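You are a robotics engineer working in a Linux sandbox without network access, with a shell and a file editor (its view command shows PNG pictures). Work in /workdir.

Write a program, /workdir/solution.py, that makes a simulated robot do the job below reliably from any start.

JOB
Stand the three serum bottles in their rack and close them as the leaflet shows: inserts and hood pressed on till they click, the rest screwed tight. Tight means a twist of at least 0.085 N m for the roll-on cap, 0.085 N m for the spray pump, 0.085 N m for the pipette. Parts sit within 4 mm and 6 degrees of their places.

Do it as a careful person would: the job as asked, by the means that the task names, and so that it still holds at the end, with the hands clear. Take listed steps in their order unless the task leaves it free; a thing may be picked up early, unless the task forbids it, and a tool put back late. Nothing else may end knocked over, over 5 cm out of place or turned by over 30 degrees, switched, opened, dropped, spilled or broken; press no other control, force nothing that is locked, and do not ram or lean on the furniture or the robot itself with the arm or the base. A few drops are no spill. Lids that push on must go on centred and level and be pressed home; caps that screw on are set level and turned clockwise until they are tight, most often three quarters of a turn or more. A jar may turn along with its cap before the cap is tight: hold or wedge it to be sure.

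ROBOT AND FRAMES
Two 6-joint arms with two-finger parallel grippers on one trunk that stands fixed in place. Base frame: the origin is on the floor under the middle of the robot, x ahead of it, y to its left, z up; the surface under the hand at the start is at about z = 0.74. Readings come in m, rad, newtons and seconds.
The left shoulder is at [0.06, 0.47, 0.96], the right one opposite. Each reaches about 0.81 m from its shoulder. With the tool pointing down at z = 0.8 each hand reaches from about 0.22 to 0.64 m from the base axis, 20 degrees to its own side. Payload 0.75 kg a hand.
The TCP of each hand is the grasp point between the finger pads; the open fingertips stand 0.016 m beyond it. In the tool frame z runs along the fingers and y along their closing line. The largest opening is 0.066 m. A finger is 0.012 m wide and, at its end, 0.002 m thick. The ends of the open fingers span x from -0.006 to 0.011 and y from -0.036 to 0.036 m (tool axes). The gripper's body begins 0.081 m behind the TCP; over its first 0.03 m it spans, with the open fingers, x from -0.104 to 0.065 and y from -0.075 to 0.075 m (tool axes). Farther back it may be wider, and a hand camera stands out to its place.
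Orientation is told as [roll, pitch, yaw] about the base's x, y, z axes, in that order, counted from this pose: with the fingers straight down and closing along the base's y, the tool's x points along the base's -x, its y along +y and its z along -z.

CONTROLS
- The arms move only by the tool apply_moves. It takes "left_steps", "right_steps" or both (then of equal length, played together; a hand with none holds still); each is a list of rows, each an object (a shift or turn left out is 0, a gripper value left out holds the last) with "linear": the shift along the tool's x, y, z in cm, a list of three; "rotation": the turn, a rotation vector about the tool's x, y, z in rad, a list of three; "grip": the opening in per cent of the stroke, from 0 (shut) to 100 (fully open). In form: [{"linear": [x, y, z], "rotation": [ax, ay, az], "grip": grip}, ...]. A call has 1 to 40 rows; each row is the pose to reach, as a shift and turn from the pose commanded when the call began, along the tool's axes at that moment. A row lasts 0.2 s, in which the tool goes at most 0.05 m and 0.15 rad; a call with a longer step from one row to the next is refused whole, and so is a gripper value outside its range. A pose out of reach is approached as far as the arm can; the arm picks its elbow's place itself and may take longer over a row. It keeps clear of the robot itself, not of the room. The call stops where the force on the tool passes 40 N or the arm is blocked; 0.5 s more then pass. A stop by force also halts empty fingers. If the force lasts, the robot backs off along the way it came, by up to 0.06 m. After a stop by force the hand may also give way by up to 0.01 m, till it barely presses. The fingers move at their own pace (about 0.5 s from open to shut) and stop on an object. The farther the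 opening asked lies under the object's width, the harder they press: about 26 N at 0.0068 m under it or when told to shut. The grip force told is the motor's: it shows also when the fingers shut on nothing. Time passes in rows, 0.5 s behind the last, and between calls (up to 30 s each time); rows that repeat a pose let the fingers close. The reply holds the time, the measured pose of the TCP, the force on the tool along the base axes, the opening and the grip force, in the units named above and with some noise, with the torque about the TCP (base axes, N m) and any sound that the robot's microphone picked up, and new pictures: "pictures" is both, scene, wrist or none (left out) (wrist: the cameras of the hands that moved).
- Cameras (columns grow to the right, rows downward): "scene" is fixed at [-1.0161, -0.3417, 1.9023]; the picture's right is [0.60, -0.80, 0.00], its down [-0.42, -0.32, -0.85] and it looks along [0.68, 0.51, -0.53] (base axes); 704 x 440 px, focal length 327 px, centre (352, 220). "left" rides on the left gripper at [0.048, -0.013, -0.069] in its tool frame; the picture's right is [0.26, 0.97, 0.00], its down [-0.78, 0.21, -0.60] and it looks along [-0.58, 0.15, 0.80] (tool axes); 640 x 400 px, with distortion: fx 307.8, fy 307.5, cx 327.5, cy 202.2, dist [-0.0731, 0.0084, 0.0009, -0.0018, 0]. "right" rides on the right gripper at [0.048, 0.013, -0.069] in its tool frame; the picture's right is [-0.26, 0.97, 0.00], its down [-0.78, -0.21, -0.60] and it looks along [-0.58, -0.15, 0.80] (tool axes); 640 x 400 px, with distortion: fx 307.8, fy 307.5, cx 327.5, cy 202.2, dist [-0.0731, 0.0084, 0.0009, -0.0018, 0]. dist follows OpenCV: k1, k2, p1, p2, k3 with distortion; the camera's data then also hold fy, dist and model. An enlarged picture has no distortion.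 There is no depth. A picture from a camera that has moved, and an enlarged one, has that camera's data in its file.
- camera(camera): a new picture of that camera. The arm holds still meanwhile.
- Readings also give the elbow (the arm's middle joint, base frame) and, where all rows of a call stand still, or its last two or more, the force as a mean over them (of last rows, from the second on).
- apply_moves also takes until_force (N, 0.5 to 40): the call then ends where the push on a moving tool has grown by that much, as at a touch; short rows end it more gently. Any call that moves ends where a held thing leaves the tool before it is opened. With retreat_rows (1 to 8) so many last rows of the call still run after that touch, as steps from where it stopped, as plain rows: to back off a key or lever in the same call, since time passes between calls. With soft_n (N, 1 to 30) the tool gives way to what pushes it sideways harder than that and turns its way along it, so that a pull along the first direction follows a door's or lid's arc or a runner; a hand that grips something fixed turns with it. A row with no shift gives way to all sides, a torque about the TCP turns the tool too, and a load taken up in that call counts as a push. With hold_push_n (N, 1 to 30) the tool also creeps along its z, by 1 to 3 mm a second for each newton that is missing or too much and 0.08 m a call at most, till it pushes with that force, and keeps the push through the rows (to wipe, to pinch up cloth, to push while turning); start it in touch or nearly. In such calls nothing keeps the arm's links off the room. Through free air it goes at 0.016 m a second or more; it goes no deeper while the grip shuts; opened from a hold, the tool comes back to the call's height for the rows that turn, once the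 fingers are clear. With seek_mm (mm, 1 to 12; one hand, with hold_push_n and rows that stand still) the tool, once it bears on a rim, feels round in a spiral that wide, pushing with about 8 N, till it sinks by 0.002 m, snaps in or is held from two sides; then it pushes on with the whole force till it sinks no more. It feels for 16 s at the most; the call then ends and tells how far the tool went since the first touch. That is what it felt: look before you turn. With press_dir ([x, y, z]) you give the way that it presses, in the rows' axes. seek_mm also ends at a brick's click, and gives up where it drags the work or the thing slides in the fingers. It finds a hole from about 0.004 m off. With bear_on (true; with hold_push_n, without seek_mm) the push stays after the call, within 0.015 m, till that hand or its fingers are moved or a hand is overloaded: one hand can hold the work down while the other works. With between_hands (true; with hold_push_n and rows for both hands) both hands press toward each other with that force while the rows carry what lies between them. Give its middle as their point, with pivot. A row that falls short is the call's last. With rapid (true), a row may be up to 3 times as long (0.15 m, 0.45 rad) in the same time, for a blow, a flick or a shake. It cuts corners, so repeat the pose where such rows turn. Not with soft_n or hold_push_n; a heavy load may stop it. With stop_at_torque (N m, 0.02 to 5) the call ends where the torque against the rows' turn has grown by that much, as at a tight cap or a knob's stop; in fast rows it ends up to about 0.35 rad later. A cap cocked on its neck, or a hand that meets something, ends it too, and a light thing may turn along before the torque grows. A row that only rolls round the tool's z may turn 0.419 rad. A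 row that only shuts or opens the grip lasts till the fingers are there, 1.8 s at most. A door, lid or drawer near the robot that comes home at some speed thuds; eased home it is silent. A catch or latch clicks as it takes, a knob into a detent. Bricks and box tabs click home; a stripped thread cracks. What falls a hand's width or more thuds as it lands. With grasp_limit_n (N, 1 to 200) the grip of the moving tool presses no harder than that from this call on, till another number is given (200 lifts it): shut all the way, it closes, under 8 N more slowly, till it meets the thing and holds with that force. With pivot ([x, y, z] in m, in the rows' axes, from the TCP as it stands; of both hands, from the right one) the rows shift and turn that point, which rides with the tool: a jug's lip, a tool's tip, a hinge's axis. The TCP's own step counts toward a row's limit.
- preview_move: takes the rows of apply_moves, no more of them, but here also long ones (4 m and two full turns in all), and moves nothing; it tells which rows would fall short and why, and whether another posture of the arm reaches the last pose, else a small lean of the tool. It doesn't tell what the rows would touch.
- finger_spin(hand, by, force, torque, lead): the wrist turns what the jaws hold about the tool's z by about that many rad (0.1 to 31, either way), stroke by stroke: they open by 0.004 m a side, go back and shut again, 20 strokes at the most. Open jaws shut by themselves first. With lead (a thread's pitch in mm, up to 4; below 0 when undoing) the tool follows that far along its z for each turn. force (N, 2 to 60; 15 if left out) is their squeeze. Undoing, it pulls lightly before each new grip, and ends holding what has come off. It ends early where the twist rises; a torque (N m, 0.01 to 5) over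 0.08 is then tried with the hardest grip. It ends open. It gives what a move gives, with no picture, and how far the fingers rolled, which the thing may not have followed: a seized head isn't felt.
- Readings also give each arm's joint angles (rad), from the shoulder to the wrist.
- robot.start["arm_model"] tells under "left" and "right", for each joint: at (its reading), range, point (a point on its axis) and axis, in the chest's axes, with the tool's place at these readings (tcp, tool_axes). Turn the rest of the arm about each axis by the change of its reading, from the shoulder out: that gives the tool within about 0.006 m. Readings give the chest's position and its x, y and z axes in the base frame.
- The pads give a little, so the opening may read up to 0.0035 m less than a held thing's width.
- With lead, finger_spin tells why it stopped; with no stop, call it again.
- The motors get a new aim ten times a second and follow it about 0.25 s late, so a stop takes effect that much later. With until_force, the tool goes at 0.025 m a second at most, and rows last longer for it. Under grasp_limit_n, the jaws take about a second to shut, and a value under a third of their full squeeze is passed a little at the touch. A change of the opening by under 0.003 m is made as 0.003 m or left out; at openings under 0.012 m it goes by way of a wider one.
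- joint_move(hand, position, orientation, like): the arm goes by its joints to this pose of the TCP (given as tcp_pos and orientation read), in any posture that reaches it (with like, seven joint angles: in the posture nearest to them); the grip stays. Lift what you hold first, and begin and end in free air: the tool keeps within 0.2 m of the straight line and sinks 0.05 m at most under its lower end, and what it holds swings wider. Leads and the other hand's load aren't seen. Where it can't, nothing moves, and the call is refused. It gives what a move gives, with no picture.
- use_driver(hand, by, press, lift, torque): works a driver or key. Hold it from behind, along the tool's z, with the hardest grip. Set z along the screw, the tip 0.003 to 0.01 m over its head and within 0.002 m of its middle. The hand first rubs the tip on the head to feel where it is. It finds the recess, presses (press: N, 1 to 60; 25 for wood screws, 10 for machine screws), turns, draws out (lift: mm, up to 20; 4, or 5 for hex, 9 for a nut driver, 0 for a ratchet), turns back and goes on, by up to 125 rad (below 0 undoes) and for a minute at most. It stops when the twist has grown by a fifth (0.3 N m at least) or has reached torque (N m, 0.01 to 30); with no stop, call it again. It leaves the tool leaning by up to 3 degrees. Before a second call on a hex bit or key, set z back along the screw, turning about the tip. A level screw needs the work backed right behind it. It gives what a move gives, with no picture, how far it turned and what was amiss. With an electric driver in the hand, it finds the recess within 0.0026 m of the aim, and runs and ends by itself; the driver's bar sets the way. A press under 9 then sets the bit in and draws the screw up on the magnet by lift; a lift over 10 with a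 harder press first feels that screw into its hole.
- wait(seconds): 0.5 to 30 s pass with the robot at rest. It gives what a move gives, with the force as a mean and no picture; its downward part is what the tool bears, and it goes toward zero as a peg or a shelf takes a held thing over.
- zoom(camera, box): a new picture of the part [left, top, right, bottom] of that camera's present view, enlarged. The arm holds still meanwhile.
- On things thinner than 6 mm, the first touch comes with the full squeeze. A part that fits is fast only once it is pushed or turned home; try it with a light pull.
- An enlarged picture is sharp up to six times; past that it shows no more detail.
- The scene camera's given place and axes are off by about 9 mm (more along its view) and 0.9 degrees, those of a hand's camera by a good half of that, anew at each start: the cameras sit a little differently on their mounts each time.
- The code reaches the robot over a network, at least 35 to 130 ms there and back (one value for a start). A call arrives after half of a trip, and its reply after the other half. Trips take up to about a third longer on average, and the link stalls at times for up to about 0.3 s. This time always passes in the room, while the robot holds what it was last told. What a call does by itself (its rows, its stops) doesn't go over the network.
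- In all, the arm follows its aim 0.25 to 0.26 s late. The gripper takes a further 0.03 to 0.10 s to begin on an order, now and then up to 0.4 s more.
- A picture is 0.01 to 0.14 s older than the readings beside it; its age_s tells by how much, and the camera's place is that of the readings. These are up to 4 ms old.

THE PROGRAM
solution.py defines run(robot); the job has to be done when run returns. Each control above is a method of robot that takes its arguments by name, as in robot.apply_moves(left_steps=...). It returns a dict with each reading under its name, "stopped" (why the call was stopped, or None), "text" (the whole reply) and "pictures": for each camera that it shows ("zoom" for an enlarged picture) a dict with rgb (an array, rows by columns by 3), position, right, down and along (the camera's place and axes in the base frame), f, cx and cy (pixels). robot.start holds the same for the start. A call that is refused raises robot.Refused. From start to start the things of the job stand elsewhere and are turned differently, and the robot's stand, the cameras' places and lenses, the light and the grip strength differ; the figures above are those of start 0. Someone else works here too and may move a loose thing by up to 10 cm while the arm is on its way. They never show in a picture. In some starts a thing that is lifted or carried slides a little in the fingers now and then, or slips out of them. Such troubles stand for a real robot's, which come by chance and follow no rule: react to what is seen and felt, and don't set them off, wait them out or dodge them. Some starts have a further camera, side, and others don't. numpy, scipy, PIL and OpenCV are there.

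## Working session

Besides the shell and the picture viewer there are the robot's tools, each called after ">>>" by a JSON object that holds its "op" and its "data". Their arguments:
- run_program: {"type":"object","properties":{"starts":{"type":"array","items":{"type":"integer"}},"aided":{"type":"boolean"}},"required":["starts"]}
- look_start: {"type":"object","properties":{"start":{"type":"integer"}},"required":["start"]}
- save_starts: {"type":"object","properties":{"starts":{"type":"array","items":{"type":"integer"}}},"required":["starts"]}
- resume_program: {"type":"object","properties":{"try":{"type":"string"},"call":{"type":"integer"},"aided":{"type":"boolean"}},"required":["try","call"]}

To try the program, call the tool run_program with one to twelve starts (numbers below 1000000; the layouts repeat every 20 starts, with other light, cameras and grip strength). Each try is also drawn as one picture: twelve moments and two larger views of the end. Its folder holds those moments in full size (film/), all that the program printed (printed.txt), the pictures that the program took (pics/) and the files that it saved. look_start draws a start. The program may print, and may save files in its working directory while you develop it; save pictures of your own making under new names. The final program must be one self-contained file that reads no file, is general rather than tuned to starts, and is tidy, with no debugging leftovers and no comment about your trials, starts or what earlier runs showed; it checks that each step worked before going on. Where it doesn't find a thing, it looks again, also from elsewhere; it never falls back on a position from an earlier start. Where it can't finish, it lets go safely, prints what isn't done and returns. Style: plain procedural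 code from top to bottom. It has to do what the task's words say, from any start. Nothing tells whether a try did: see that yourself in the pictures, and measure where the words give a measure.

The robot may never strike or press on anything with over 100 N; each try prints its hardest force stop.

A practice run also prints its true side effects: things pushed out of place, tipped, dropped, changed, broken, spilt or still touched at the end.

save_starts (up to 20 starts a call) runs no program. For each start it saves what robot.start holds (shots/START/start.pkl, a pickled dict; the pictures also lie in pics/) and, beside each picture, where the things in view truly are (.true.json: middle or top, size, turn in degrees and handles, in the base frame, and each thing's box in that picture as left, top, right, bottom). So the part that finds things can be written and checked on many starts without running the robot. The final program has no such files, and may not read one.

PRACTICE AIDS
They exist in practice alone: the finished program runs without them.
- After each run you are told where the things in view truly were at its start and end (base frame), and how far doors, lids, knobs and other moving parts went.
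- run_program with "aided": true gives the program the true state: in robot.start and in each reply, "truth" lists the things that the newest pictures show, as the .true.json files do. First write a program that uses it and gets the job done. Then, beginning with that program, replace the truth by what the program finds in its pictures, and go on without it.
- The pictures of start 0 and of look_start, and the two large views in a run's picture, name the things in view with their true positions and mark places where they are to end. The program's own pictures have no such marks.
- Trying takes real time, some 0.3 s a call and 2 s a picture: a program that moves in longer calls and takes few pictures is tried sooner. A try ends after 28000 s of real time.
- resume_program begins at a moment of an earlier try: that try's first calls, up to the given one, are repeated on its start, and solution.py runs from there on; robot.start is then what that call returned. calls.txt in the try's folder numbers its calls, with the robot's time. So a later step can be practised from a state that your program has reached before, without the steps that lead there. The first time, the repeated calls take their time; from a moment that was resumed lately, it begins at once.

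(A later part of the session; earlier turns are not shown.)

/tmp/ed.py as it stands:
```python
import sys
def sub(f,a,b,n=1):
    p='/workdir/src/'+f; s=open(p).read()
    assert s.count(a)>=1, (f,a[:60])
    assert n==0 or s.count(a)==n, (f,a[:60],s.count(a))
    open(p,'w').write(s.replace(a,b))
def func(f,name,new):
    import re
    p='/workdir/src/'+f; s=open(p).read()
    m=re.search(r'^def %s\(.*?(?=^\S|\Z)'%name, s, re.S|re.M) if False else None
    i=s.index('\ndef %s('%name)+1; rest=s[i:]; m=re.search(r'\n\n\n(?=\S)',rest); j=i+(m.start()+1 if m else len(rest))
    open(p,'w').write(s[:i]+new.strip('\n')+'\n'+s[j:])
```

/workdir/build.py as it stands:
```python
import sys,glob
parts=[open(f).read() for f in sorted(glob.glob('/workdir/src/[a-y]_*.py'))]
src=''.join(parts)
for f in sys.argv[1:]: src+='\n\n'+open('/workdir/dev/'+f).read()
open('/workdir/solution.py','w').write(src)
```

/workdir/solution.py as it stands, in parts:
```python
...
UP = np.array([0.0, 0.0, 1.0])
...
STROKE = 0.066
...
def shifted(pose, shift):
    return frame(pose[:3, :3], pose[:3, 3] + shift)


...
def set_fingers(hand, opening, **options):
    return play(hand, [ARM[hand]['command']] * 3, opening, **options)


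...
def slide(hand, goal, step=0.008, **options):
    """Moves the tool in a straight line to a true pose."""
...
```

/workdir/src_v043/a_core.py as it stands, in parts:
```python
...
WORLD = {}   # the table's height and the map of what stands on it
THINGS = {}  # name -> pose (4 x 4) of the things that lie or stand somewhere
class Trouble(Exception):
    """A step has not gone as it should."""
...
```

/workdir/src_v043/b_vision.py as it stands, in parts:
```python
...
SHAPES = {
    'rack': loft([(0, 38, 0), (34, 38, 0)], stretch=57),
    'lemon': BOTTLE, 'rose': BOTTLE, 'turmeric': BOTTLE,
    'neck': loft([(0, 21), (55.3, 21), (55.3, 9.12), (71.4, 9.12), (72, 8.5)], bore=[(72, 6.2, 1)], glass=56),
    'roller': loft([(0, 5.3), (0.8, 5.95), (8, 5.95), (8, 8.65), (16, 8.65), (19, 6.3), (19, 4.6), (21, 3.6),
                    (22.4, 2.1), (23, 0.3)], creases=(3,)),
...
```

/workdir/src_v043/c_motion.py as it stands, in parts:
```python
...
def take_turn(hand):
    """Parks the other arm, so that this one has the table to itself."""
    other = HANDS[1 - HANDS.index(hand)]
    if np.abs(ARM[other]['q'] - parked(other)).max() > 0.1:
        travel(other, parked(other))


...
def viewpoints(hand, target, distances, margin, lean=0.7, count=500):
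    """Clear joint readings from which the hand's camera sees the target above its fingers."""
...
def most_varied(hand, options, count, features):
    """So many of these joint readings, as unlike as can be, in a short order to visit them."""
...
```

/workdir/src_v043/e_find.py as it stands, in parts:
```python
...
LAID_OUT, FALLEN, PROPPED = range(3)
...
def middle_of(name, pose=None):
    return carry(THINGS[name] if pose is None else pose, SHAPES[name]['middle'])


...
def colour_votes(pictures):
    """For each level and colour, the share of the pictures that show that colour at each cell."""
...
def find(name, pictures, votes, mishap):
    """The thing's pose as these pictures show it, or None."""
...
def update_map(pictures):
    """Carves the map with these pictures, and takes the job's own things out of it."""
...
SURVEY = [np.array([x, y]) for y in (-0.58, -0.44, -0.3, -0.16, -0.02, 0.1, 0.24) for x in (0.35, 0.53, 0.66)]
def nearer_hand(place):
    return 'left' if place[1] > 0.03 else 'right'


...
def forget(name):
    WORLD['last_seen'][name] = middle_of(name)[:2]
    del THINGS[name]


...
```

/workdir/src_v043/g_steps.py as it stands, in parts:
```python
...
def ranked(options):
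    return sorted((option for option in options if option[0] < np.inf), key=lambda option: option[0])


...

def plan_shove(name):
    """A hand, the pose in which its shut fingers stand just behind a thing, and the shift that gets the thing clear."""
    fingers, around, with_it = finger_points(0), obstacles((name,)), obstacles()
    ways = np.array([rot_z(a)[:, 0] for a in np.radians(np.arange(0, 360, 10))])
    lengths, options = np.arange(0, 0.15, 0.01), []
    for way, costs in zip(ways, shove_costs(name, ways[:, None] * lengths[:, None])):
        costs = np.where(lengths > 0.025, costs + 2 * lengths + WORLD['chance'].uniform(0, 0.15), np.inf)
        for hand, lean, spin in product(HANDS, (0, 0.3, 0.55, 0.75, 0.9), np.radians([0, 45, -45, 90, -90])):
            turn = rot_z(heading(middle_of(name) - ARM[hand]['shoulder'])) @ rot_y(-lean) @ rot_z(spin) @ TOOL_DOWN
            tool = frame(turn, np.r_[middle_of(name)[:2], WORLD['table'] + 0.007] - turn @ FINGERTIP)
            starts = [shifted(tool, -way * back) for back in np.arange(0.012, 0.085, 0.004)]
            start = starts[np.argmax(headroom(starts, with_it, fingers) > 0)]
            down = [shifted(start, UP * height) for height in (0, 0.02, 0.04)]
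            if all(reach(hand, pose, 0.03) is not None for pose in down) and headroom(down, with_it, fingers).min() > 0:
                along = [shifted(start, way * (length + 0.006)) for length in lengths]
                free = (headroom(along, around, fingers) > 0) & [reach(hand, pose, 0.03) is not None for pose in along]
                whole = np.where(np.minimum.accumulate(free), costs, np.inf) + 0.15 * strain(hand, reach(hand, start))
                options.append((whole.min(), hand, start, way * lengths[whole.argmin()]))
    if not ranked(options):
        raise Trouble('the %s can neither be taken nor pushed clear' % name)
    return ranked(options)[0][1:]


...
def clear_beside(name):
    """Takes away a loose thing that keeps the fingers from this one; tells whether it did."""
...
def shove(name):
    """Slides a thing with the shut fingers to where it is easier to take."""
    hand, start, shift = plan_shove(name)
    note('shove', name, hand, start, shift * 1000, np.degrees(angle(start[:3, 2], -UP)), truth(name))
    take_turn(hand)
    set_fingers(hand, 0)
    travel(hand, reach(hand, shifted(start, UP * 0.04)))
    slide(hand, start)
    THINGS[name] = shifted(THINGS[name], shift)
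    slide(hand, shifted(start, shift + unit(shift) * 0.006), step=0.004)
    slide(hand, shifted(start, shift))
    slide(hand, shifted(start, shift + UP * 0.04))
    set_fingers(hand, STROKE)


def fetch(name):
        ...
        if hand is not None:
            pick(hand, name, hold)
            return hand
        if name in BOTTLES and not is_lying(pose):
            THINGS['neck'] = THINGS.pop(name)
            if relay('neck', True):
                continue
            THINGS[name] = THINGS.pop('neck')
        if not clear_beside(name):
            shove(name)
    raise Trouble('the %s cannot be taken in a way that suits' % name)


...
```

```bash
cd /workdir; python3 - <<'E'
import glob,cv2,os,numpy as np
d='/workdir/runs/043_start134'
T=[]
for n in (1204,1207,1212,1224,1227,1230,1236,1239,1242,1249,1253,1256,1259,1262,1264,1267,1272,1274,1278,1281):
    p=d+'/pics/%d_right.png'%n
    im=cv2.resize(cv2.imread(p),(400,250)); cv2.putText(im,os.path.basename(p),(4,16),0,0.5,(0,255,255),1); T.append(im)
cv2.imwrite('/tmp/a.png',np.vstack([np.hstack(T[i:i+4]) for i in range(0,len(T),4)]))
E
cat src/e_find.py
```

```text
# ---------------------------------------------------------- finding things

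HUE_OF = {'lemon': YELLOW, 'rose': PINK, 'turmeric': BROWN, 'roller': PALE, 'wiper': BLUE, 'cap': YELLOW,
          'pump': PALE, 'hood': PINK, 'pipette': BLACK}
VOTE_CORNER, VOTE_STEP, VOTE_SIZE = np.array([0.2, -0.7]), 0.002, (280, 520)
VOTE_LEVELS = np.array([5, 11, 18, 30, 46, 64]) * MM
LAID_OUT, FALLEN, PROPPED = range(3)
LYING, INVERTED = rot_y(np.pi / 2), rot_y(np.pi)
SLANTS = {'roller': (70, 129), 'wiper': (70,), 'pump': (105,), 'pipette': (77, 104)}   # further ways to lie, in degrees


def resting(name, turn, x, y):
    """A thing's pose when it rests on the table, turned so, with its middle over this place."""
    lowest = (SHAPES[name]['mesh'] @ turn[2]).min()
    return frame(turn, np.r_[(x, y) - (turn @ SHAPES[name]['middle'])[:2], WORLD['table'] - lowest])


def middle_of(name, pose=None):
    return carry(THINGS[name] if pose is None else pose, SHAPES[name]['middle'])


def is_lying(pose):
    return abs(pose[2, 2]) < 0.7


def colour_votes(pictures):
    """For each level and colour, the share of the pictures that show that colour at each cell."""
    counts = np.zeros((len(VOTE_LEVELS), UNSEEN + 1, *VOTE_SIZE[::-1]), np.uint8)
    for picture in pictures:
        labels = colours(picture)
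        for count, level in zip(counts, VOTE_LEVELS):
            view = from_above(picture, labels, np.r_[VOTE_CORNER, WORLD['table'] + level], VOTE_STEP, VOTE_SIZE, UNSEEN)
            count += view == np.arange(UNSEEN + 1, dtype=np.uint8)[:, None, None]
    return counts[:, :UNSEEN] / np.maximum(len(pictures) - counts[:, UNSEEN:], 2).astype(np.float32)


def ways_to_rest(name, mishap):
    """The poses, over the base's origin, in which to look for a thing: laid out, fallen, or propped on another."""
    if mishap == PROPPED:
        slants = [(55, 0), (90, 0.01), (125, 0), (90, RACK_HEIGHT), (0, RACK_HEIGHT), (0, POCKET_FLOOR), (35, 0.022)]
    else:
        slants = [(0, 0)] * (name not in ('pump', 'pipette'))
        slants += [(90, 0)] * (mishap == FALLEN or name not in (*BOTTLES, 'wiper', 'hood'))
    return [shifted(resting(name, rot_z(np.radians(turn)) @ rot_y(np.radians(slant)), 0, 0), UP * height)
            for slant, height in slants
            for turn in (range(0, 360, 12) if slant else range(0, 90, 10) if name in BOTTLES else [0])]


def likely_poses(name, votes, mishap):
    """Resting poses at which the thing's colour fills its shape and ends at its outline."""
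    shape = SHAPES[name]
    span = np.arange(-30, 31) * VOTE_STEP
    grid = np.dstack([*np.meshgrid(span, span), np.zeros((61, 61))])
    own = votes[:, HUE_OF[name]]
    if name in WORLD['last_seen']:   # what was on the map before it went missing is something else
        cells = VOTE_CORNER + np.dstack(np.meshgrid(*map(np.arange, VOTE_SIZE))) * VOTE_STEP
        known = np.maximum(WORLD['heights'], heights_of(THINGS))[cells_of(cells)]
        own = own * np.where(known > VOTE_LEVELS[:, None, None] - 0.003, 0.4, 1).astype(np.float32)
    filled = own + np.minimum(votes[:, PALE], 2 * own) if name in BOTTLES else own
    covered = np.clip(1 - 3 * votes[:, TABLE], 0, 1) * (mishap != PROPPED)
    found = []
    for rest in ways_to_rest(name, mishap):
        points = carry(inverse(rest), grid + UP * (WORLD['table'] + VOTE_LEVELS)[:, None, None, None])
        depth = np.where(points[..., 2] < shape['glass'], -1, depth_in(shape, points))
        inside, around = depth > 0, (depth < -3 * MM) & (depth > -9 * MM)
        if not inside.any():
            continue
        score = sum(cv2.filter2D(full, -1, (a / inside.sum() - 0.5 * b / around.sum()).astype(np.float32))
                    - cv2.filter2D(solid, -1, (0.7 * b / around.sum()).astype(np.float32))
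                    for full, solid, a, b in zip(filled, covered, inside, around) if b.any())
        for _ in range(3):
            row, column = np.unravel_index(score.argmax(), score.shape)
            place = VOTE_CORNER + np.array([column, row]) * VOTE_STEP
            found.append((score[row, column], shifted(rest, np.r_[place, 0])))
            score[max(row - 12, 0):row + 13, max(column - 12, 0):column + 13] = -1
    distinct = []
    for score, pose in sorted(found, key=lambda option: -option[0]):
        apart = np.array([np.linalg.norm(middle_of(name, pose) - middle_of(name, other)) for _, other in distinct])
        turned = np.array([angle(pose[:3, 2], other[:3, 2]) for _, other in distinct])
        if score > 0.15 and not np.any((apart < 0.015) & (turned < 0.9)) and np.sum(apart < 0.04) < 4:
            distinct.append((score, pose))
    return [(score, pose) for score, pose in distinct[:12] if score > distinct[0][0] - 0.25]


def colour_match(name, pose, picture, sunk=0):
    """The share of the thing, above the height sunk, that shows in its colour; None if its place doesn't show."""
    points = SOLIDS[name][SOLIDS[name][:, 2] > max(SHAPES[name]['glass'], sunk)][::3]
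    points = carry(inverse(camera_of(picture)) @ pose, 0.8 * points + 0.2 * points.mean(axis=0))
    pixels = project(picture, points)
    shows = in_view(picture, points, pixels)
    if shows.mean() < 0.75:
        return None
    labels = value_at(colours(picture), pixels[shows])
    own = np.mean(labels == HUE_OF[name])
    return own + min(own, np.mean(labels == PALE)) * (name in BOTTLES)


def others(*names):
    return [(SHAPES[name], pose) for name, pose in THINGS.items() if name not in names]


def resting_spread(name, pose):
    """How far the pose of a resting thing may be off, along and about its own axes."""
    x, y, z = np.abs(pose[2, :3])
    turns = [0.01 + 0.24 * x, 0.01 + 0.24 * y, 0.3 * x * y] if is_lying(pose) else [0, 0, 0.15]
    return np.r_[0.004 - 0.0025 * np.square([x, y, z]), turns] * [1, 1, 1, 1, 1, name in BOTTLES]


def fit_resting(name, pose, pictures, propped=False):
    """Refines the pose of a resting thing; gives it and the share of edges met."""
    shape = SHAPES[name]
    spread = [0.007, 0.007, 0.007, 0.25, 0.25, 0.3 * (name in BOTTLES)] if propped else resting_spread(name, pose)
    return fit_pose([(picture, camera_of(picture)) for picture in pictures], lambda eye: shape_edges(shape, eye),
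                    pose, spread, shape['middle'], bold=(10, 7, 4) if propped else (7, 4), screens=others(name))


def inverted(name, pose):
    """A standing thing's pose with its ends changed over."""
    return resting(name, pose[:3, :3] @ INVERTED, *middle_of(name, pose)[:2])


def poses_around(name, pose):
    """Further poses to start a fit from; a bottle may also lie on one of its long edges."""
    if is_lying(pose):
        place = middle_of(name, pose)[:2]
        ways = [resting(name, rot_z(heading(pose[:3, 2]) + turn) @ rot_y(slant) @ rot_z(roll), *place)
                for turn in (0, np.pi) for slant in np.radians([90, *SLANTS.get(name, ())])
                for roll in np.radians([0, 45] if name in BOTTLES else [0])]
        return [shifted(way, way[:3, 2] * [along, along, 0]) for way in ways
                for along in np.array([-0.3, -0.15, 0, 0.15]) * SHAPES[name]['height']]
    if name in BOTTLES:
        return [way @ frame(rot_z(turn)) for way in (pose, inverted(name, pose))
                for turn in np.radians([-36, -18, 0, 18, 36])]
    return [inverted(name, pose)]


def poses_near(name, pose):
    """Further poses to start the fit of a propped thing from."""
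    middle = SHAPES[name]['middle']
    turns = [rot_y(tip) @ rot_z(roll) for tip in (0, 0.4, -0.4, np.pi)
             for roll in np.radians([0, 45] if name in BOTTLES else [0])]
    return [pose @ frame(turn, middle - turn @ middle) for turn in turns]


def is_part_of_another(name, pose, pictures):
    """Whether a thing in this pose would lie within another, which the pictures show to be there still."""
    return any(np.mean(depth_in(SHAPES[other], carry(inverse(place) @ pose, SOLIDS[name])) > -2 * MM)
               > (0.5 if other == 'rack' and name in BOTTLES else 0.22)
               and (other in WORLD['placed'] + ['rack'] or fit_resting(other, place, pictures)[1] > 0.47)
               for other, place in THINGS.items() if other != name)


def find(name, pictures, votes, mishap):
    """The thing's pose as these pictures show it, or None."""
    candidates, propped = [], mishap == PROPPED
    for score, pose in likely_poses(name, votes, mishap):
        merits = [(colour_match(name, pose, picture) or 0) / np.linalg.norm(camera_of(picture)[:3, 3] - pose[:3, 3])
                  for picture in pictures]
        chosen = [pictures[k] for k in np.argsort(merits)[::-1][:5] if merits[k] > 0]
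        if len(chosen) > 1 and not is_part_of_another(name, pose, chosen):
            candidates.append((score, pose, chosen))
    best = (0, None)
    for thorough in (False, True):
        for score, rough, chosen in candidates[:5 if thorough else None]:
            for start in (poses_near if propped else poses_around)(name, rough) if thorough else [rough]:
                pose, share = fit_resting(name, start, chosen, propped)
                if share > 0.52 and score / 2 + share > best[0] and not is_part_of_another(name, pose, chosen):
                    best = (score / 2 + share, pose)
        if best[0] > 0.9 + 0.25 * propped:
            break
    note('find', name, mishap, best[0], best[1], truth(name))
    return best[1] if best[0] > 0.74 else None


def update_map(pictures):
    """Carves the map with these pictures, and takes the job's own things out of it."""
    for picture in pictures:
        carve(picture)
    WORLD['empty'] |= cv2.dilate((heights_of(THINGS) > 0).astype(np.uint8), disc(0.009))
    WORLD['heights'] = carved_heights()
    WORLD['ends'] = MAP_CELLS[WORLD['top'] > 0][[0, -1], 1]


def inspect(hand, name, count=3):
    """Measures a resting thing from near by; tells whether it was still there."""
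    place, shape = middle_of(name), SHAPES[name]
    wide, near = [], []
    for q in most_varied(hand, viewpoints(hand, place, (0.15, 0.22), 0.015, 0.85), count,
                         lambda q: unit(true_camera(hand, q)[:3, 3] - place)):
        travel(hand, q)
        wide.append(look(hand))
        near.append(enlarge(wide[-1], place, shape['height'] * 0.6 + 0.012))
    pose = THINGS[name]
    for _ in range(2):
        pose, share = max((fit_resting(name, start, near) for start in [pose] + poses_around(name, pose)),
                          key=lambda found: found[1])
    if share < 0.7:
        starts = poses_near(name, pose) + [THINGS[name]]
        propped, better = max((fit_resting(name, start, near, True) for start in starts), key=lambda found: found[1])
        note('propped', name, share, better, propped)
        if better > max(share + 0.12, 0.62) and not is_part_of_another(name, propped, near):
            pose, share = propped, better
    match = max((colour_match(name, pose, picture) or 0 for picture in wide), default=0)
    note('inspect', name, share, match, pose)
    if share > 0.5 and match > 0.25:
        THINGS[name] = pose
    return share > 0.5 and match > 0.25


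SURVEY = [np.array([x, y]) for y in (-0.58, -0.44, -0.3, -0.16, -0.02, 0.1, 0.24) for x in (0.35, 0.53, 0.66)]


def nearer_hand(place):
    return 'left' if place[1] > 0.03 else 'right'


def survey(spots):
    """Pictures of these spots on the table, each from two sides."""
    pictures = []
    for spot in spots:
        take_turn(nearer_hand(spot))
        pictures += pictures_of(nearer_hand(spot), np.r_[spot, WORLD['table'] + 0.01], (0.25, 0.3), 2, 0.03, 0.55)
    return pictures


def forget(name):
    WORLD['last_seen'][name] = middle_of(name)[:2]
    del THINGS[name]


def locate(name):
    """Measures where a loose thing is now; if it has gone, looks for it in widening circles. Tells whether it had."""
    if name in THINGS:
        WORLD['last_seen'][name] = middle_of(name)[:2]
    last = WORLD['last_seen'].get(name, np.array([0.45, -0.15]))
    pictures, left = [], [last, last] + SURVEY
    for radius, mishap in ((0, None), (0.12, FALLEN), (0.24, FALLEN), (0.24, PROPPED), (2, FALLEN), (2, PROPPED)):
        if radius:
            pictures += survey([spot for spot in left if np.linalg.norm(spot - last) < radius])
            left = [spot for spot in left if np.linalg.norm(spot - last) >= radius]
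            pose = find(name, pictures, colour_votes(pictures), mishap)
            if pose is not None:
                THINGS[name] = pose
        if name in THINGS:
            take_turn(nearer_hand(middle_of(name)))
            if inspect(nearer_hand(middle_of(name)), name):
                if radius:
                    update_map(pictures)
                return radius > 0
            del THINGS[name]
    raise Trouble('the %s was not found' % name)


def neighbours(name):
    """The loose things that lie near this one."""
    return [other for other in HUE_OF if other in THINGS and other not in WORLD['placed'] + [name]
            and np.linalg.norm(middle_of(other) - middle_of(name)) < 0.1]


def take_stock():
    """Calibrates the arms, maps the table and finds the things of the job."""
    for hand in HANDS:
        anchor(hand)
    pictures = calibrate(first_look())
    WORLD['empty'][:] = 0
    update_map(pictures)
    closer = survey([spot for spot in SURVEY if -0.5 < spot[1] < 0.2 and spot[0] < 0.6])
    votes = colour_votes(pictures + closer)
    for name in HUE_OF:
        pose = find(name, pictures + closer, votes, LAID_OUT)
        if pose is not None:
            THINGS[name] = pose
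    update_map(closer)
```

View /tmp/a.png

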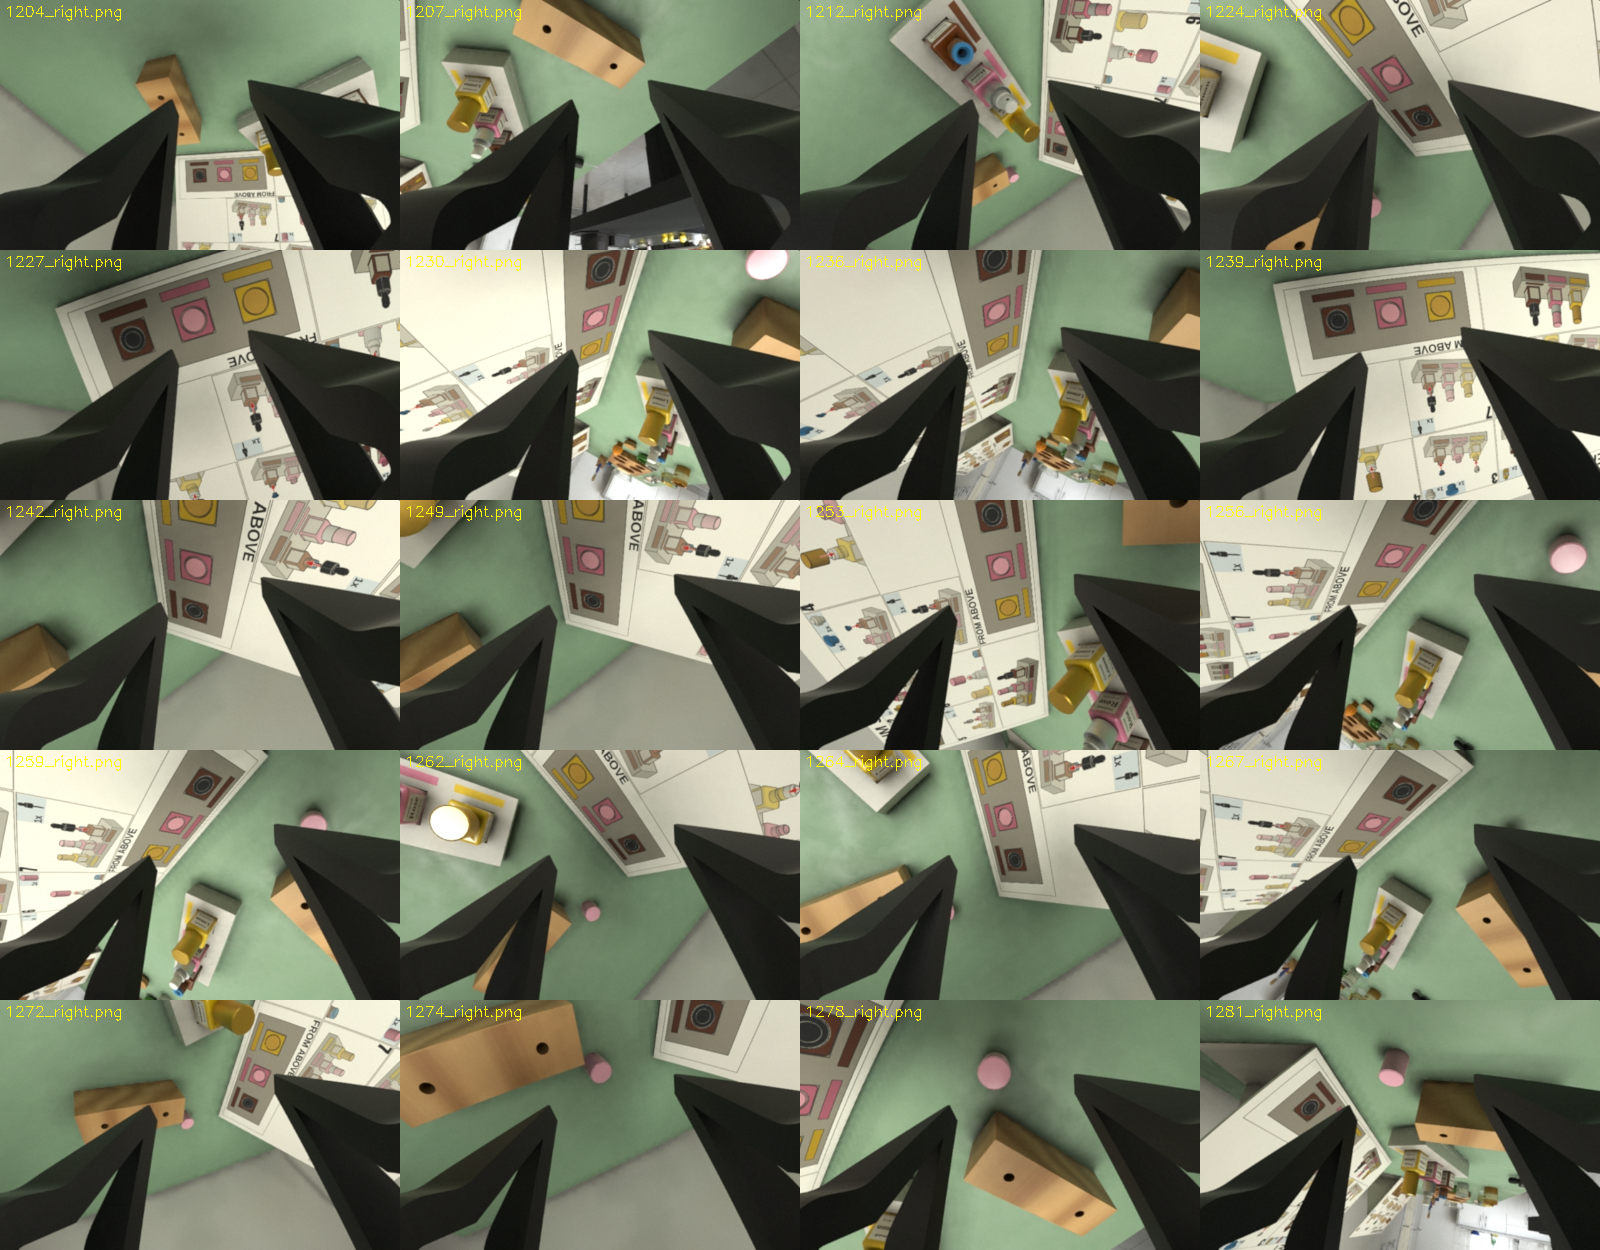

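```bash
cd /workdir; python3 - <<'E'
import glob,re,numpy as np,collections
I=collections.defaultdict(list);F=collections.defaultdict(list)
for d in sorted(glob.glob('runs/0[34][0-9]_start*/notes.txt')):
    run=int(d[5:8])
    if run<36: continue
    for l in open(d):
        w=l.split()
        if not l.startswith('#'): continue
        if w[1]=='inspect': I[w[2]].append((float(w[3]),float(w[4]),d[5:17],w[0]))
        if w[1]=='find': F[w[2]].append((float(w[4]),int(w[3]),d[5:17],w[0]))
for n in I:
    s=np.array([x[0] for x in I[n]]); print('inspect',n,len(s),np.percentile(s,[10,25,50]).round(2),[ (x[0],x[1],x[2],x[3]) for x in sorted(I[n]) if 0.42<x[0]<0.68])
for n in F:
    s=np.array([x[0] for x in F[n]]); print('find',n,len(s),np.percentile(s,[10,25,50]).round(2),[ x for x in sorted(F[n]) if 0.6<x[0]<0.95 and x[1]>0], 'laid',[x[0] for x in sorted(F[n]) if x[0]<0.95 and x[1]==0])
E
```

```text
inspect rose 89 [0.82 0.84 0.85] []
inspect lemon 114 [0.82 0.84 0.86] [(0.49, 0.93, '038_start98/', '#790')]
inspect turmeric 123 [0.78 0.81 0.83] []
inspect roller 111 [0.74 0.92 0.95] [(0.47, 0.97, '036_start79/', '#838'), (0.5, 0.97, '037_start90/', '#497'), (0.51, 0.98, '036_start79/', '#1344'), (0.51, 1.0, '036_start79/', '#457'), (0.63, 0.98, '036_start79/', '#889')]
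inspect wiper 57 [0.98 0.99 0.99] [(0.53, 1.0, '038_start106', '#232')]
inspect cap 106 [0.95 0.98 0.99] []
inspect pump 86 [0.81 0.84 0.87] [(0.63, 0.93, '037_start92/', '#710')]
inspect hood 54 [0.87 0.89 0.92] [(0.46, 0.99, '039_start114', '#1206'), (0.48, 0.33, '042_start114', '#1228')]
inspect pipette 82 [0.88 0.91 0.94] [(0.61, 0.53, '041_start108', '#4706'), (0.61, 0.7, '041_start108', '#4752')]
find lemon 67 [0.   0.76 1.09] [(0.71, 1, '038_start106', '#430'), (0.81, 2, '038_start98/', '#701'), (0.83, 2, '038_start98/', '#578'), (0.83, 2, '038_start98/', '#780'), (0.86, 1, '038_start98/', '#429'), (0.86, 1, '041_start114', '#299')] laid []
find rose 61 [0.   0.   1.04] [(0.87, 2, '038_start105', '#236'), (0.89, 1, '038_start98/', '#220')] laid []
find turmeric 45 [0.94 0.97 1.  ] [(0.92, 1, '038_start101', '#607'), (0.92, 1, '038_start103', '#634'), (0.92, 1, '038_start99/', '#491'), (0.94, 1, '038_start105', '#815')] laid [0.94, 0.94]
find roller 35 [0.92 0.96 1.05] [] laid [0.86, 0.88, 0.9, 0.91, 0.93, 0.94, 0.94, 0.94]
find wiper 36 [1.01 1.06 1.12] [] laid []
find cap 43 [1.11 1.18 1.23] [(0.87, 1, '038_start99/', '#569')] laid []
find pump 34 [0.98 1.   1.06] [(0.89, 1, '041_start112', '#1767')] laid [0.93]
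find hood 42 [0.   0.94 1.01] [(0.7, 1, '042_start114', '#1219'), (0.84, 1, '042_start114', '#1296'), (0.85, 1, '039_start114', '#1273')] laid [0.0, 0.0, 0.0, 0.85, 0.94, 0.94]
find pipette 36 [1.14 1.16 1.19] [] laid []
```

```bash
cd /workdir; for r in 039_start114 042_start114 041_start114 037_start94 035_start94; do echo $r; grep -h -E "^#[0-9]+ (find|inspect|propped) hood" runs/$r/notes.txt 2>/dev/null| cut -c1-170; done; grep -h -E "^#(47[0-9][0-9]) (find|inspect|propped|TROUBLE)" runs/041_start108/notes.txt | cut -c1-200;  grep -h -E "^#(4[89][0-9]|5[0-3][0-9]) (find|inspect|propped|TROUBLE)" runs/037_start90/notes.txt | cut -c1-200; grep -h -E "^#(2[0-9][0-9]) (find|inspect|propped|TROUBLE)" runs/038_start106/notes.txt | cut -c1-200; grep -n "def fit_pose" -A62 src/b_vision.py
```

```text
039_start114
#135 find hood 0 0 None 
#1172 find hood 1 0 None 
#1196 find hood 1 0 None 
#1196 find hood 2 1.01 [772.2,-294.7,783.2] 
#1206 propped hood 0.46 0.48 [768.9,-289.4,774.0]
#1206 inspect hood 0.46 0.99 [772.2,-296.1,781.8]
#1273 find hood 1 0.85 [652.3,-394.5,740.6] 
#1284 inspect hood 0.89 1.00 [652.6,-394.6,741.4]
042_start114
#135 find hood 0 0 None hoo@[647,-392,753] y20 t0
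#1196 find hood 1 0 None hoo@[647,-392,753] y20 t0
#1219 find hood 1 0.70 [717.9,-169.2,753.1] hoo@[647,-392,753] y20 t0
#1219 find hood 2 0.95 [769.6,-294.6,776.3] hoo@[647,-392,753] y20 t0
#1228 propped hood 0.48 0.48 [755.4,-321.7,752.8]
#1228 inspect hood 0.48 0.33 [755.4,-321.7,752.8]
#1296 find hood 1 0.84 [652.7,-394.2,741.1] hoo@[647,-392,753] y20 t0
#1307 inspect hood 0.87 1.00 [652.7,-394.7,741.7]
041_start114
#136 find hood 0 0 None hoo@[647,-392,753] y20 t0
037_start94
035_start94
#1167 inspect hood 0.92 1.00 [652.0,-395.2,740.9]
#1182 inspect hood 0.00 0 [652.0,-396.3,741.1]
#1207 inspect hood 0.87 1.00 [728.0,-446.1,740.8]
#4706 propped pipette 0.61 0.62 [544.9,-460.9,753.2]
#4706 inspect pipette 0.61 0.53 [544.9,-460.9,753.1]
#4731 TROUBLE the right arm cannot reach there in a straight line 
#4752 propped pipette 0.61 0.61 [354.8,-168.8,752.3]
#4752 inspect pipette 0.61 0.70 [354.8,-168.8,752.4]
#4758 TROUBLE the right arm was stopped: stopped in row 6 (right hand): the force on the tool passed its limit at 50 N (the readings are from after the stop); the commanded pose is now the measured on
#4770 propped pipette 0.39 0.95 [323.8,-69.6,752.3]
#4770 inspect pipette 0.95 0.96 [323.8,-69.6,752.3]
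#497 inspect roller 0.50 0.97 [601.5,-58.5,746.1]
#525 inspect roller 0.97 1.00 [589.4,-48.7,758.3]
#205 propped wiper 0.18 0.29 [418.9,-247.3,758.5]
#205 inspect wiper 0.18 0 [412.9,-241.3,739.1]
#223 find wiper 1 0.95 [334.7,-147.0,743.2] wip@[344,-143,746] y137 t180
#232 propped wiper 0.53 0.60 [336.6,-143.6,741.4]
#232 inspect wiper 0.53 1.00 [334.4,-145.4,744.5]
#243 propped cap 0.18 0.72 [448.8,-222.5,751.7]
#243 inspect cap 0.72 0 [448.8,-222.5,751.7]
#261 find cap 1 1.16 [575.8,-259.0,751.5] cap@[575,-273,753] y171 t90
#271 inspect cap 0.99 1.00 [575.2,-258.8,752.5]
#281 inspect hood 0.95 1.00 [343.5,-301.2,740.7]
361:def fit_pose(views, edges_of, pose, spread, centre, bold=(), close=(2, 1.4, 1, 0.7, 0.6), slack=0.5, screens=()):
362-    """Fits a model's pose to the edges in these (picture, camera pose) views.
363-
364-    spread tells how far the pose may be off along and about its own axes through centre. bold and
365-    close tell how far the edges are sought in each round, and slack how far a camera may be off (mm).
366-    Gives the pose and the share of its edges that were met.
367-    """
368-    doubts = np.r_[spread, np.full(3 * len(views), slack * MM)] + 1e-7
369-    state = np.zeros(len(doubts))
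370-    for reach, stepper in [(r, boldest_step) for r in bold] + [(r, closest_step) for r in close]:
371-        sightings = []
372-        for k, (picture, camera) in enumerate(views):
373-            own = slice(6 + 3 * k, 9 + 3 * k)
374-            camera = shifted(camera, -pose[:3, :3] @ state[own])
375-            eye = carry(inverse(pose), camera[:3, 3])
376-            scale = picture['lens'][0, 0] / np.linalg.norm(eye - centre)
377-            found = compare_edges(picture, camera, pose, *edges_of(eye), np.clip(reach * MM * scale, 2, 60), screens)
378-            if found:
379-                points, rate, edges = found
380-                rates = np.zeros((len(points), len(state)))
381-                rates[:, :3], rates[:, 3:6], rates[:, own] = rate, np.cross(points - centre, rate), rate
382-                sightings.append((rates, edges, scale))
383-        if not sightings:
384-            return pose, 0.0
385-        step = stepper(sightings, doubts, state)
386-        state += step
387-        pose = pose @ frame(rot(step[3:6]), step[:3] + centre - rot(step[3:6]) @ centre)
388-    met = [(strength > 0.025) & (np.abs(miss) < max(0.8, 0.45 * MM * scale))
389-           for _, edges, scale in sightings for miss, strength in [nearest_edges(*edges)]]
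390-    return pose, sum(m.sum() for m in met) / max(sum(len(m) for m in met), 30)
391-
392-
393-def rack_edges(eye):
394-    return RACK_EDGES[:, :3], RACK_EDGES[:, 3:]
395-
396-
397-def rack_pattern(turn, step):
398-    """Weights for the pale plate and its three stripes, as seen from above."""
399-    span = np.arange(-0.12, 0.1201, step)
400-    xs, ys = np.meshgrid(span, span)
401-    x, y = xs * np.cos(turn) + ys * np.sin(turn), ys * np.cos(turn) - xs * np.sin(turn)
402-    beyond = np.maximum(np.abs(x) - RACK_LENGTH / 2, np.abs(y) - RACK_WIDTH / 2)
403-    stripes = [(np.abs(x - at) < 0.021) & (np.abs(y - STRIPE_Y) < 0.005) for at in POCKET_X.values()]
404-    pockets = np.any([(np.abs(x - at) < 0.016) & (np.abs(y) < 0.016) for at in POCKET_X.values()], axis=0)
405-    plate, rim = (beyond < 0) & ~np.any(stripes, axis=0) & ~pockets, (beyond > 0.003) & (beyond < 0.018)
406-    return [(plate / plate.sum() - 0.8 * rim / rim.sum()).astype(np.float32)] + [
407-        (0.3 * stripe / stripe.sum()).astype(np.float32) for stripe in stripes]
408-
409-
410-def spot_rack(picture, near=None):
411-    """The rack's pose as this one picture shows it, and the share of its edges that were met."""
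412-    step, top = 0.003, WORLD['table'] + RACK_HEIGHT
413-    if near is None:
414-        corner, size, turns = np.array([0.15, -0.65, top]), (220, 330), np.radians(np.arange(0, 360, 6))
415-    else:
416-        corner, size = np.array([near[0, 3] - 0.2, near[1, 3] - 0.2, top]), (134, 134)
417-        turns = heading(near[:3, 0]) + np.radians(np.arange(-15, 16, 3))
418-    view = from_above(picture, colours(picture), corner, step, size, UNSEEN)
419-    layers = [(view == colour).astype(np.float32) for colour in (PALE, YELLOW, PINK, BROWN)]
420-    best = (0, None)
421-    for turn in turns:
422-        score = sum(cv2.filter2D(layer, -1, weights, borderType=cv2.BORDER_CONSTANT)
423-                    for layer, weights in zip(layers, rack_pattern(turn, step)))
```

```bash
cd /workdir; cat > /tmp/e.py <<'E'
import sys; sys.path.insert(0,'/workdir/dev')
from ed import *
func('e_find.py','locate','''
def search_rounds(last):
    """The spots to look at, in widening circles round the place where a thing was last seen, and what to expect."""
    if last is None:
        return [(SURVEY, FALLEN), ([], PROPPED)]
    near, further, rest = ([spot for spot in SURVEY if inner <= np.linalg.norm(spot - last) < outer]
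                           for inner, outer in ((0, 0.12), (0.12, 0.24), (0.24, np.inf)))
    return [([last, last] + near, FALLEN), (further, FALLEN), ([], PROPPED), (rest, FALLEN), ([], PROPPED)]


def locate(name):
    """Measures where a loose thing is now, and looks for it if it has gone; tells whether it had."""
    if name in THINGS:
        if inspect(name):
            return False
        forget(name)
    pictures = []
    for spots, mishap in search_rounds(WORLD['last_seen'].get(name)):
        pictures += survey(spots)
        pose = find(name, pictures, colour_votes(pictures), mishap)
        if pose is not None:
            THINGS[name] = pose
            if inspect(name):
                update_map(pictures)
                return True
            del THINGS[name]
    raise Trouble('the %s was not found' % name)
''')
sub('e_find.py','''def inspect(hand, name, count=3):
    """Measures a resting thing from near by; tells whether it was still there."""
    place, shape = middle_of(name), SHAPES[name]
    wide, near = [], []
    for q in most_varied(hand, viewpoints(hand, place, (0.15, 0.22), 0.015, 0.85), count,
''','''def nearer_hand(place):
    return 'left' if place[1] > 0.03 else 'right'


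def inspect(name):
    """Measures a resting thing from near by; tells whether it was still there."""
    place, shape = middle_of(name), SHAPES[name]
    hand, wide, near = nearer_hand(place), [], []
    take_turn(hand)
    for q in most_varied(hand, viewpoints(hand, place, (0.15, 0.22), 0.015, 0.85), 3,
''')
sub('e_find.py','''def nearer_hand(place):
    return 'left' if place[1] > 0.03 else 'right'


def survey''','''def survey''')
E
python3 /tmp/e.py; grep -n "inspect(\|last_seen" src/*.py dev/{drop,stress,full,logger,xp}.py
```

```text
src/a_core.py:196:    WORLD.update(table=0.74, ends=(-0.6, 0.6), placed=[], screwed=set(), last_seen={}, failed=[],
src/a_core.py:238:            WORLD['last_seen'][name] = true_tool(hand)[:2, 3]
src/e_find.py:57:    if name in WORLD['last_seen']:   # what was on the map before it went missing is something else
src/e_find.py:190:def inspect(name):
src/e_find.py:230:    WORLD['last_seen'][name] = middle_of(name)[:2]
src/e_find.py:246:        if inspect(name):
src/e_find.py:250:    for spots, mishap in search_rounds(WORLD['last_seen'].get(name)):
src/e_find.py:255:            if inspect(name):
src/g_steps.py:330:        if 'neck' in WORLD['last_seen']:
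src/g_steps.py:331:            WORLD['last_seen'][name] = WORLD['last_seen'].pop('neck')
src/h_close.py:154:    if name not in THINGS and name in WORLD['last_seen'] and over_home(name, WORLD['last_seen'][name]):
dev/drop.py:15:        travel(hand, q); arm['held'] = None; WORLD['last_seen'][name] = true_tool(hand)[:2, 3]
```

```bash
cd /workdir; cat > /tmp/e.py <<'E'
import sys; sys.path.insert(0,'/workdir/dev')
from ed import *
sub('g_steps.py','''    if not ranked(options):
        raise Trouble('the %s can neither be taken nor pushed clear' % name)
    return ranked(options)[0][1:]
''','''    return ranked(options)
''')
sub('g_steps.py','''def plan_shove(name):
    """A hand, the pose in which its shut fingers stand just behind a thing, and the shift that gets the thing clear."""
''','''def shoves_for(name):
    """The ways to push a thing clear: the cost, the hand, its pose just behind the thing, and the shift."""
''')
sub('g_steps.py','''    """Slides a thing with the shut fingers to where it is easier to take."""
    hand, start, shift = plan_shove(name)
''','''    """Slides a thing with the shut fingers to where it is easier to take; tells whether it did."""
    options = shoves_for(name)
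    if not options:
        return False
    _, hand, start, shift = options[0]
''')
sub('g_steps.py','''    slide(hand, shifted(start, shift + UP * 0.04))
    set_fingers(hand, STROKE)
''','''    slide(hand, shifted(start, shift + UP * 0.04))
    set_fingers(hand, STROKE)
    return True
''')
sub('g_steps.py','''        if not clear_beside(name):
            shove(name)
''','''        if not clear_beside(name) and not shove(name):
            del THINGS[name]   # it may be a mere likeness, as on the leaflet: the whole table is to be searched
            WORLD['last_seen'].pop(name, None)
            raise Trouble('the %s can neither be taken nor pushed clear' % name)
''')
E
python3 /tmp/e.py; grep -n "plan_shove" src/*.py dev/*.py | head -3
cat > dev/dropcfg.py <<'E'
DROPS, OVER, LAST = ('roller', 'wiper', 'cap', 'pump', 'hood', 'pipette'), 0.6, 9
E
python3 build.py logger.py xp.py drop.py dropcfg.py; python3 -m py_compile solution.py
```

```text
dev/k3.py:20:            try: h,start,shift=plan_shove(name)
dev/k8.py:25:            try: h,start,shift=plan_shove(name); THINGS[name]=shifted(pose,shift); res+='s'
dev/q1.py:9:print(len(carriers_for('turmeric'))); h,s,sh=plan_shove('turmeric'); print(h,s[:3,3]*1000,s[:3,2],sh*1000,pose[:3,2])
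```

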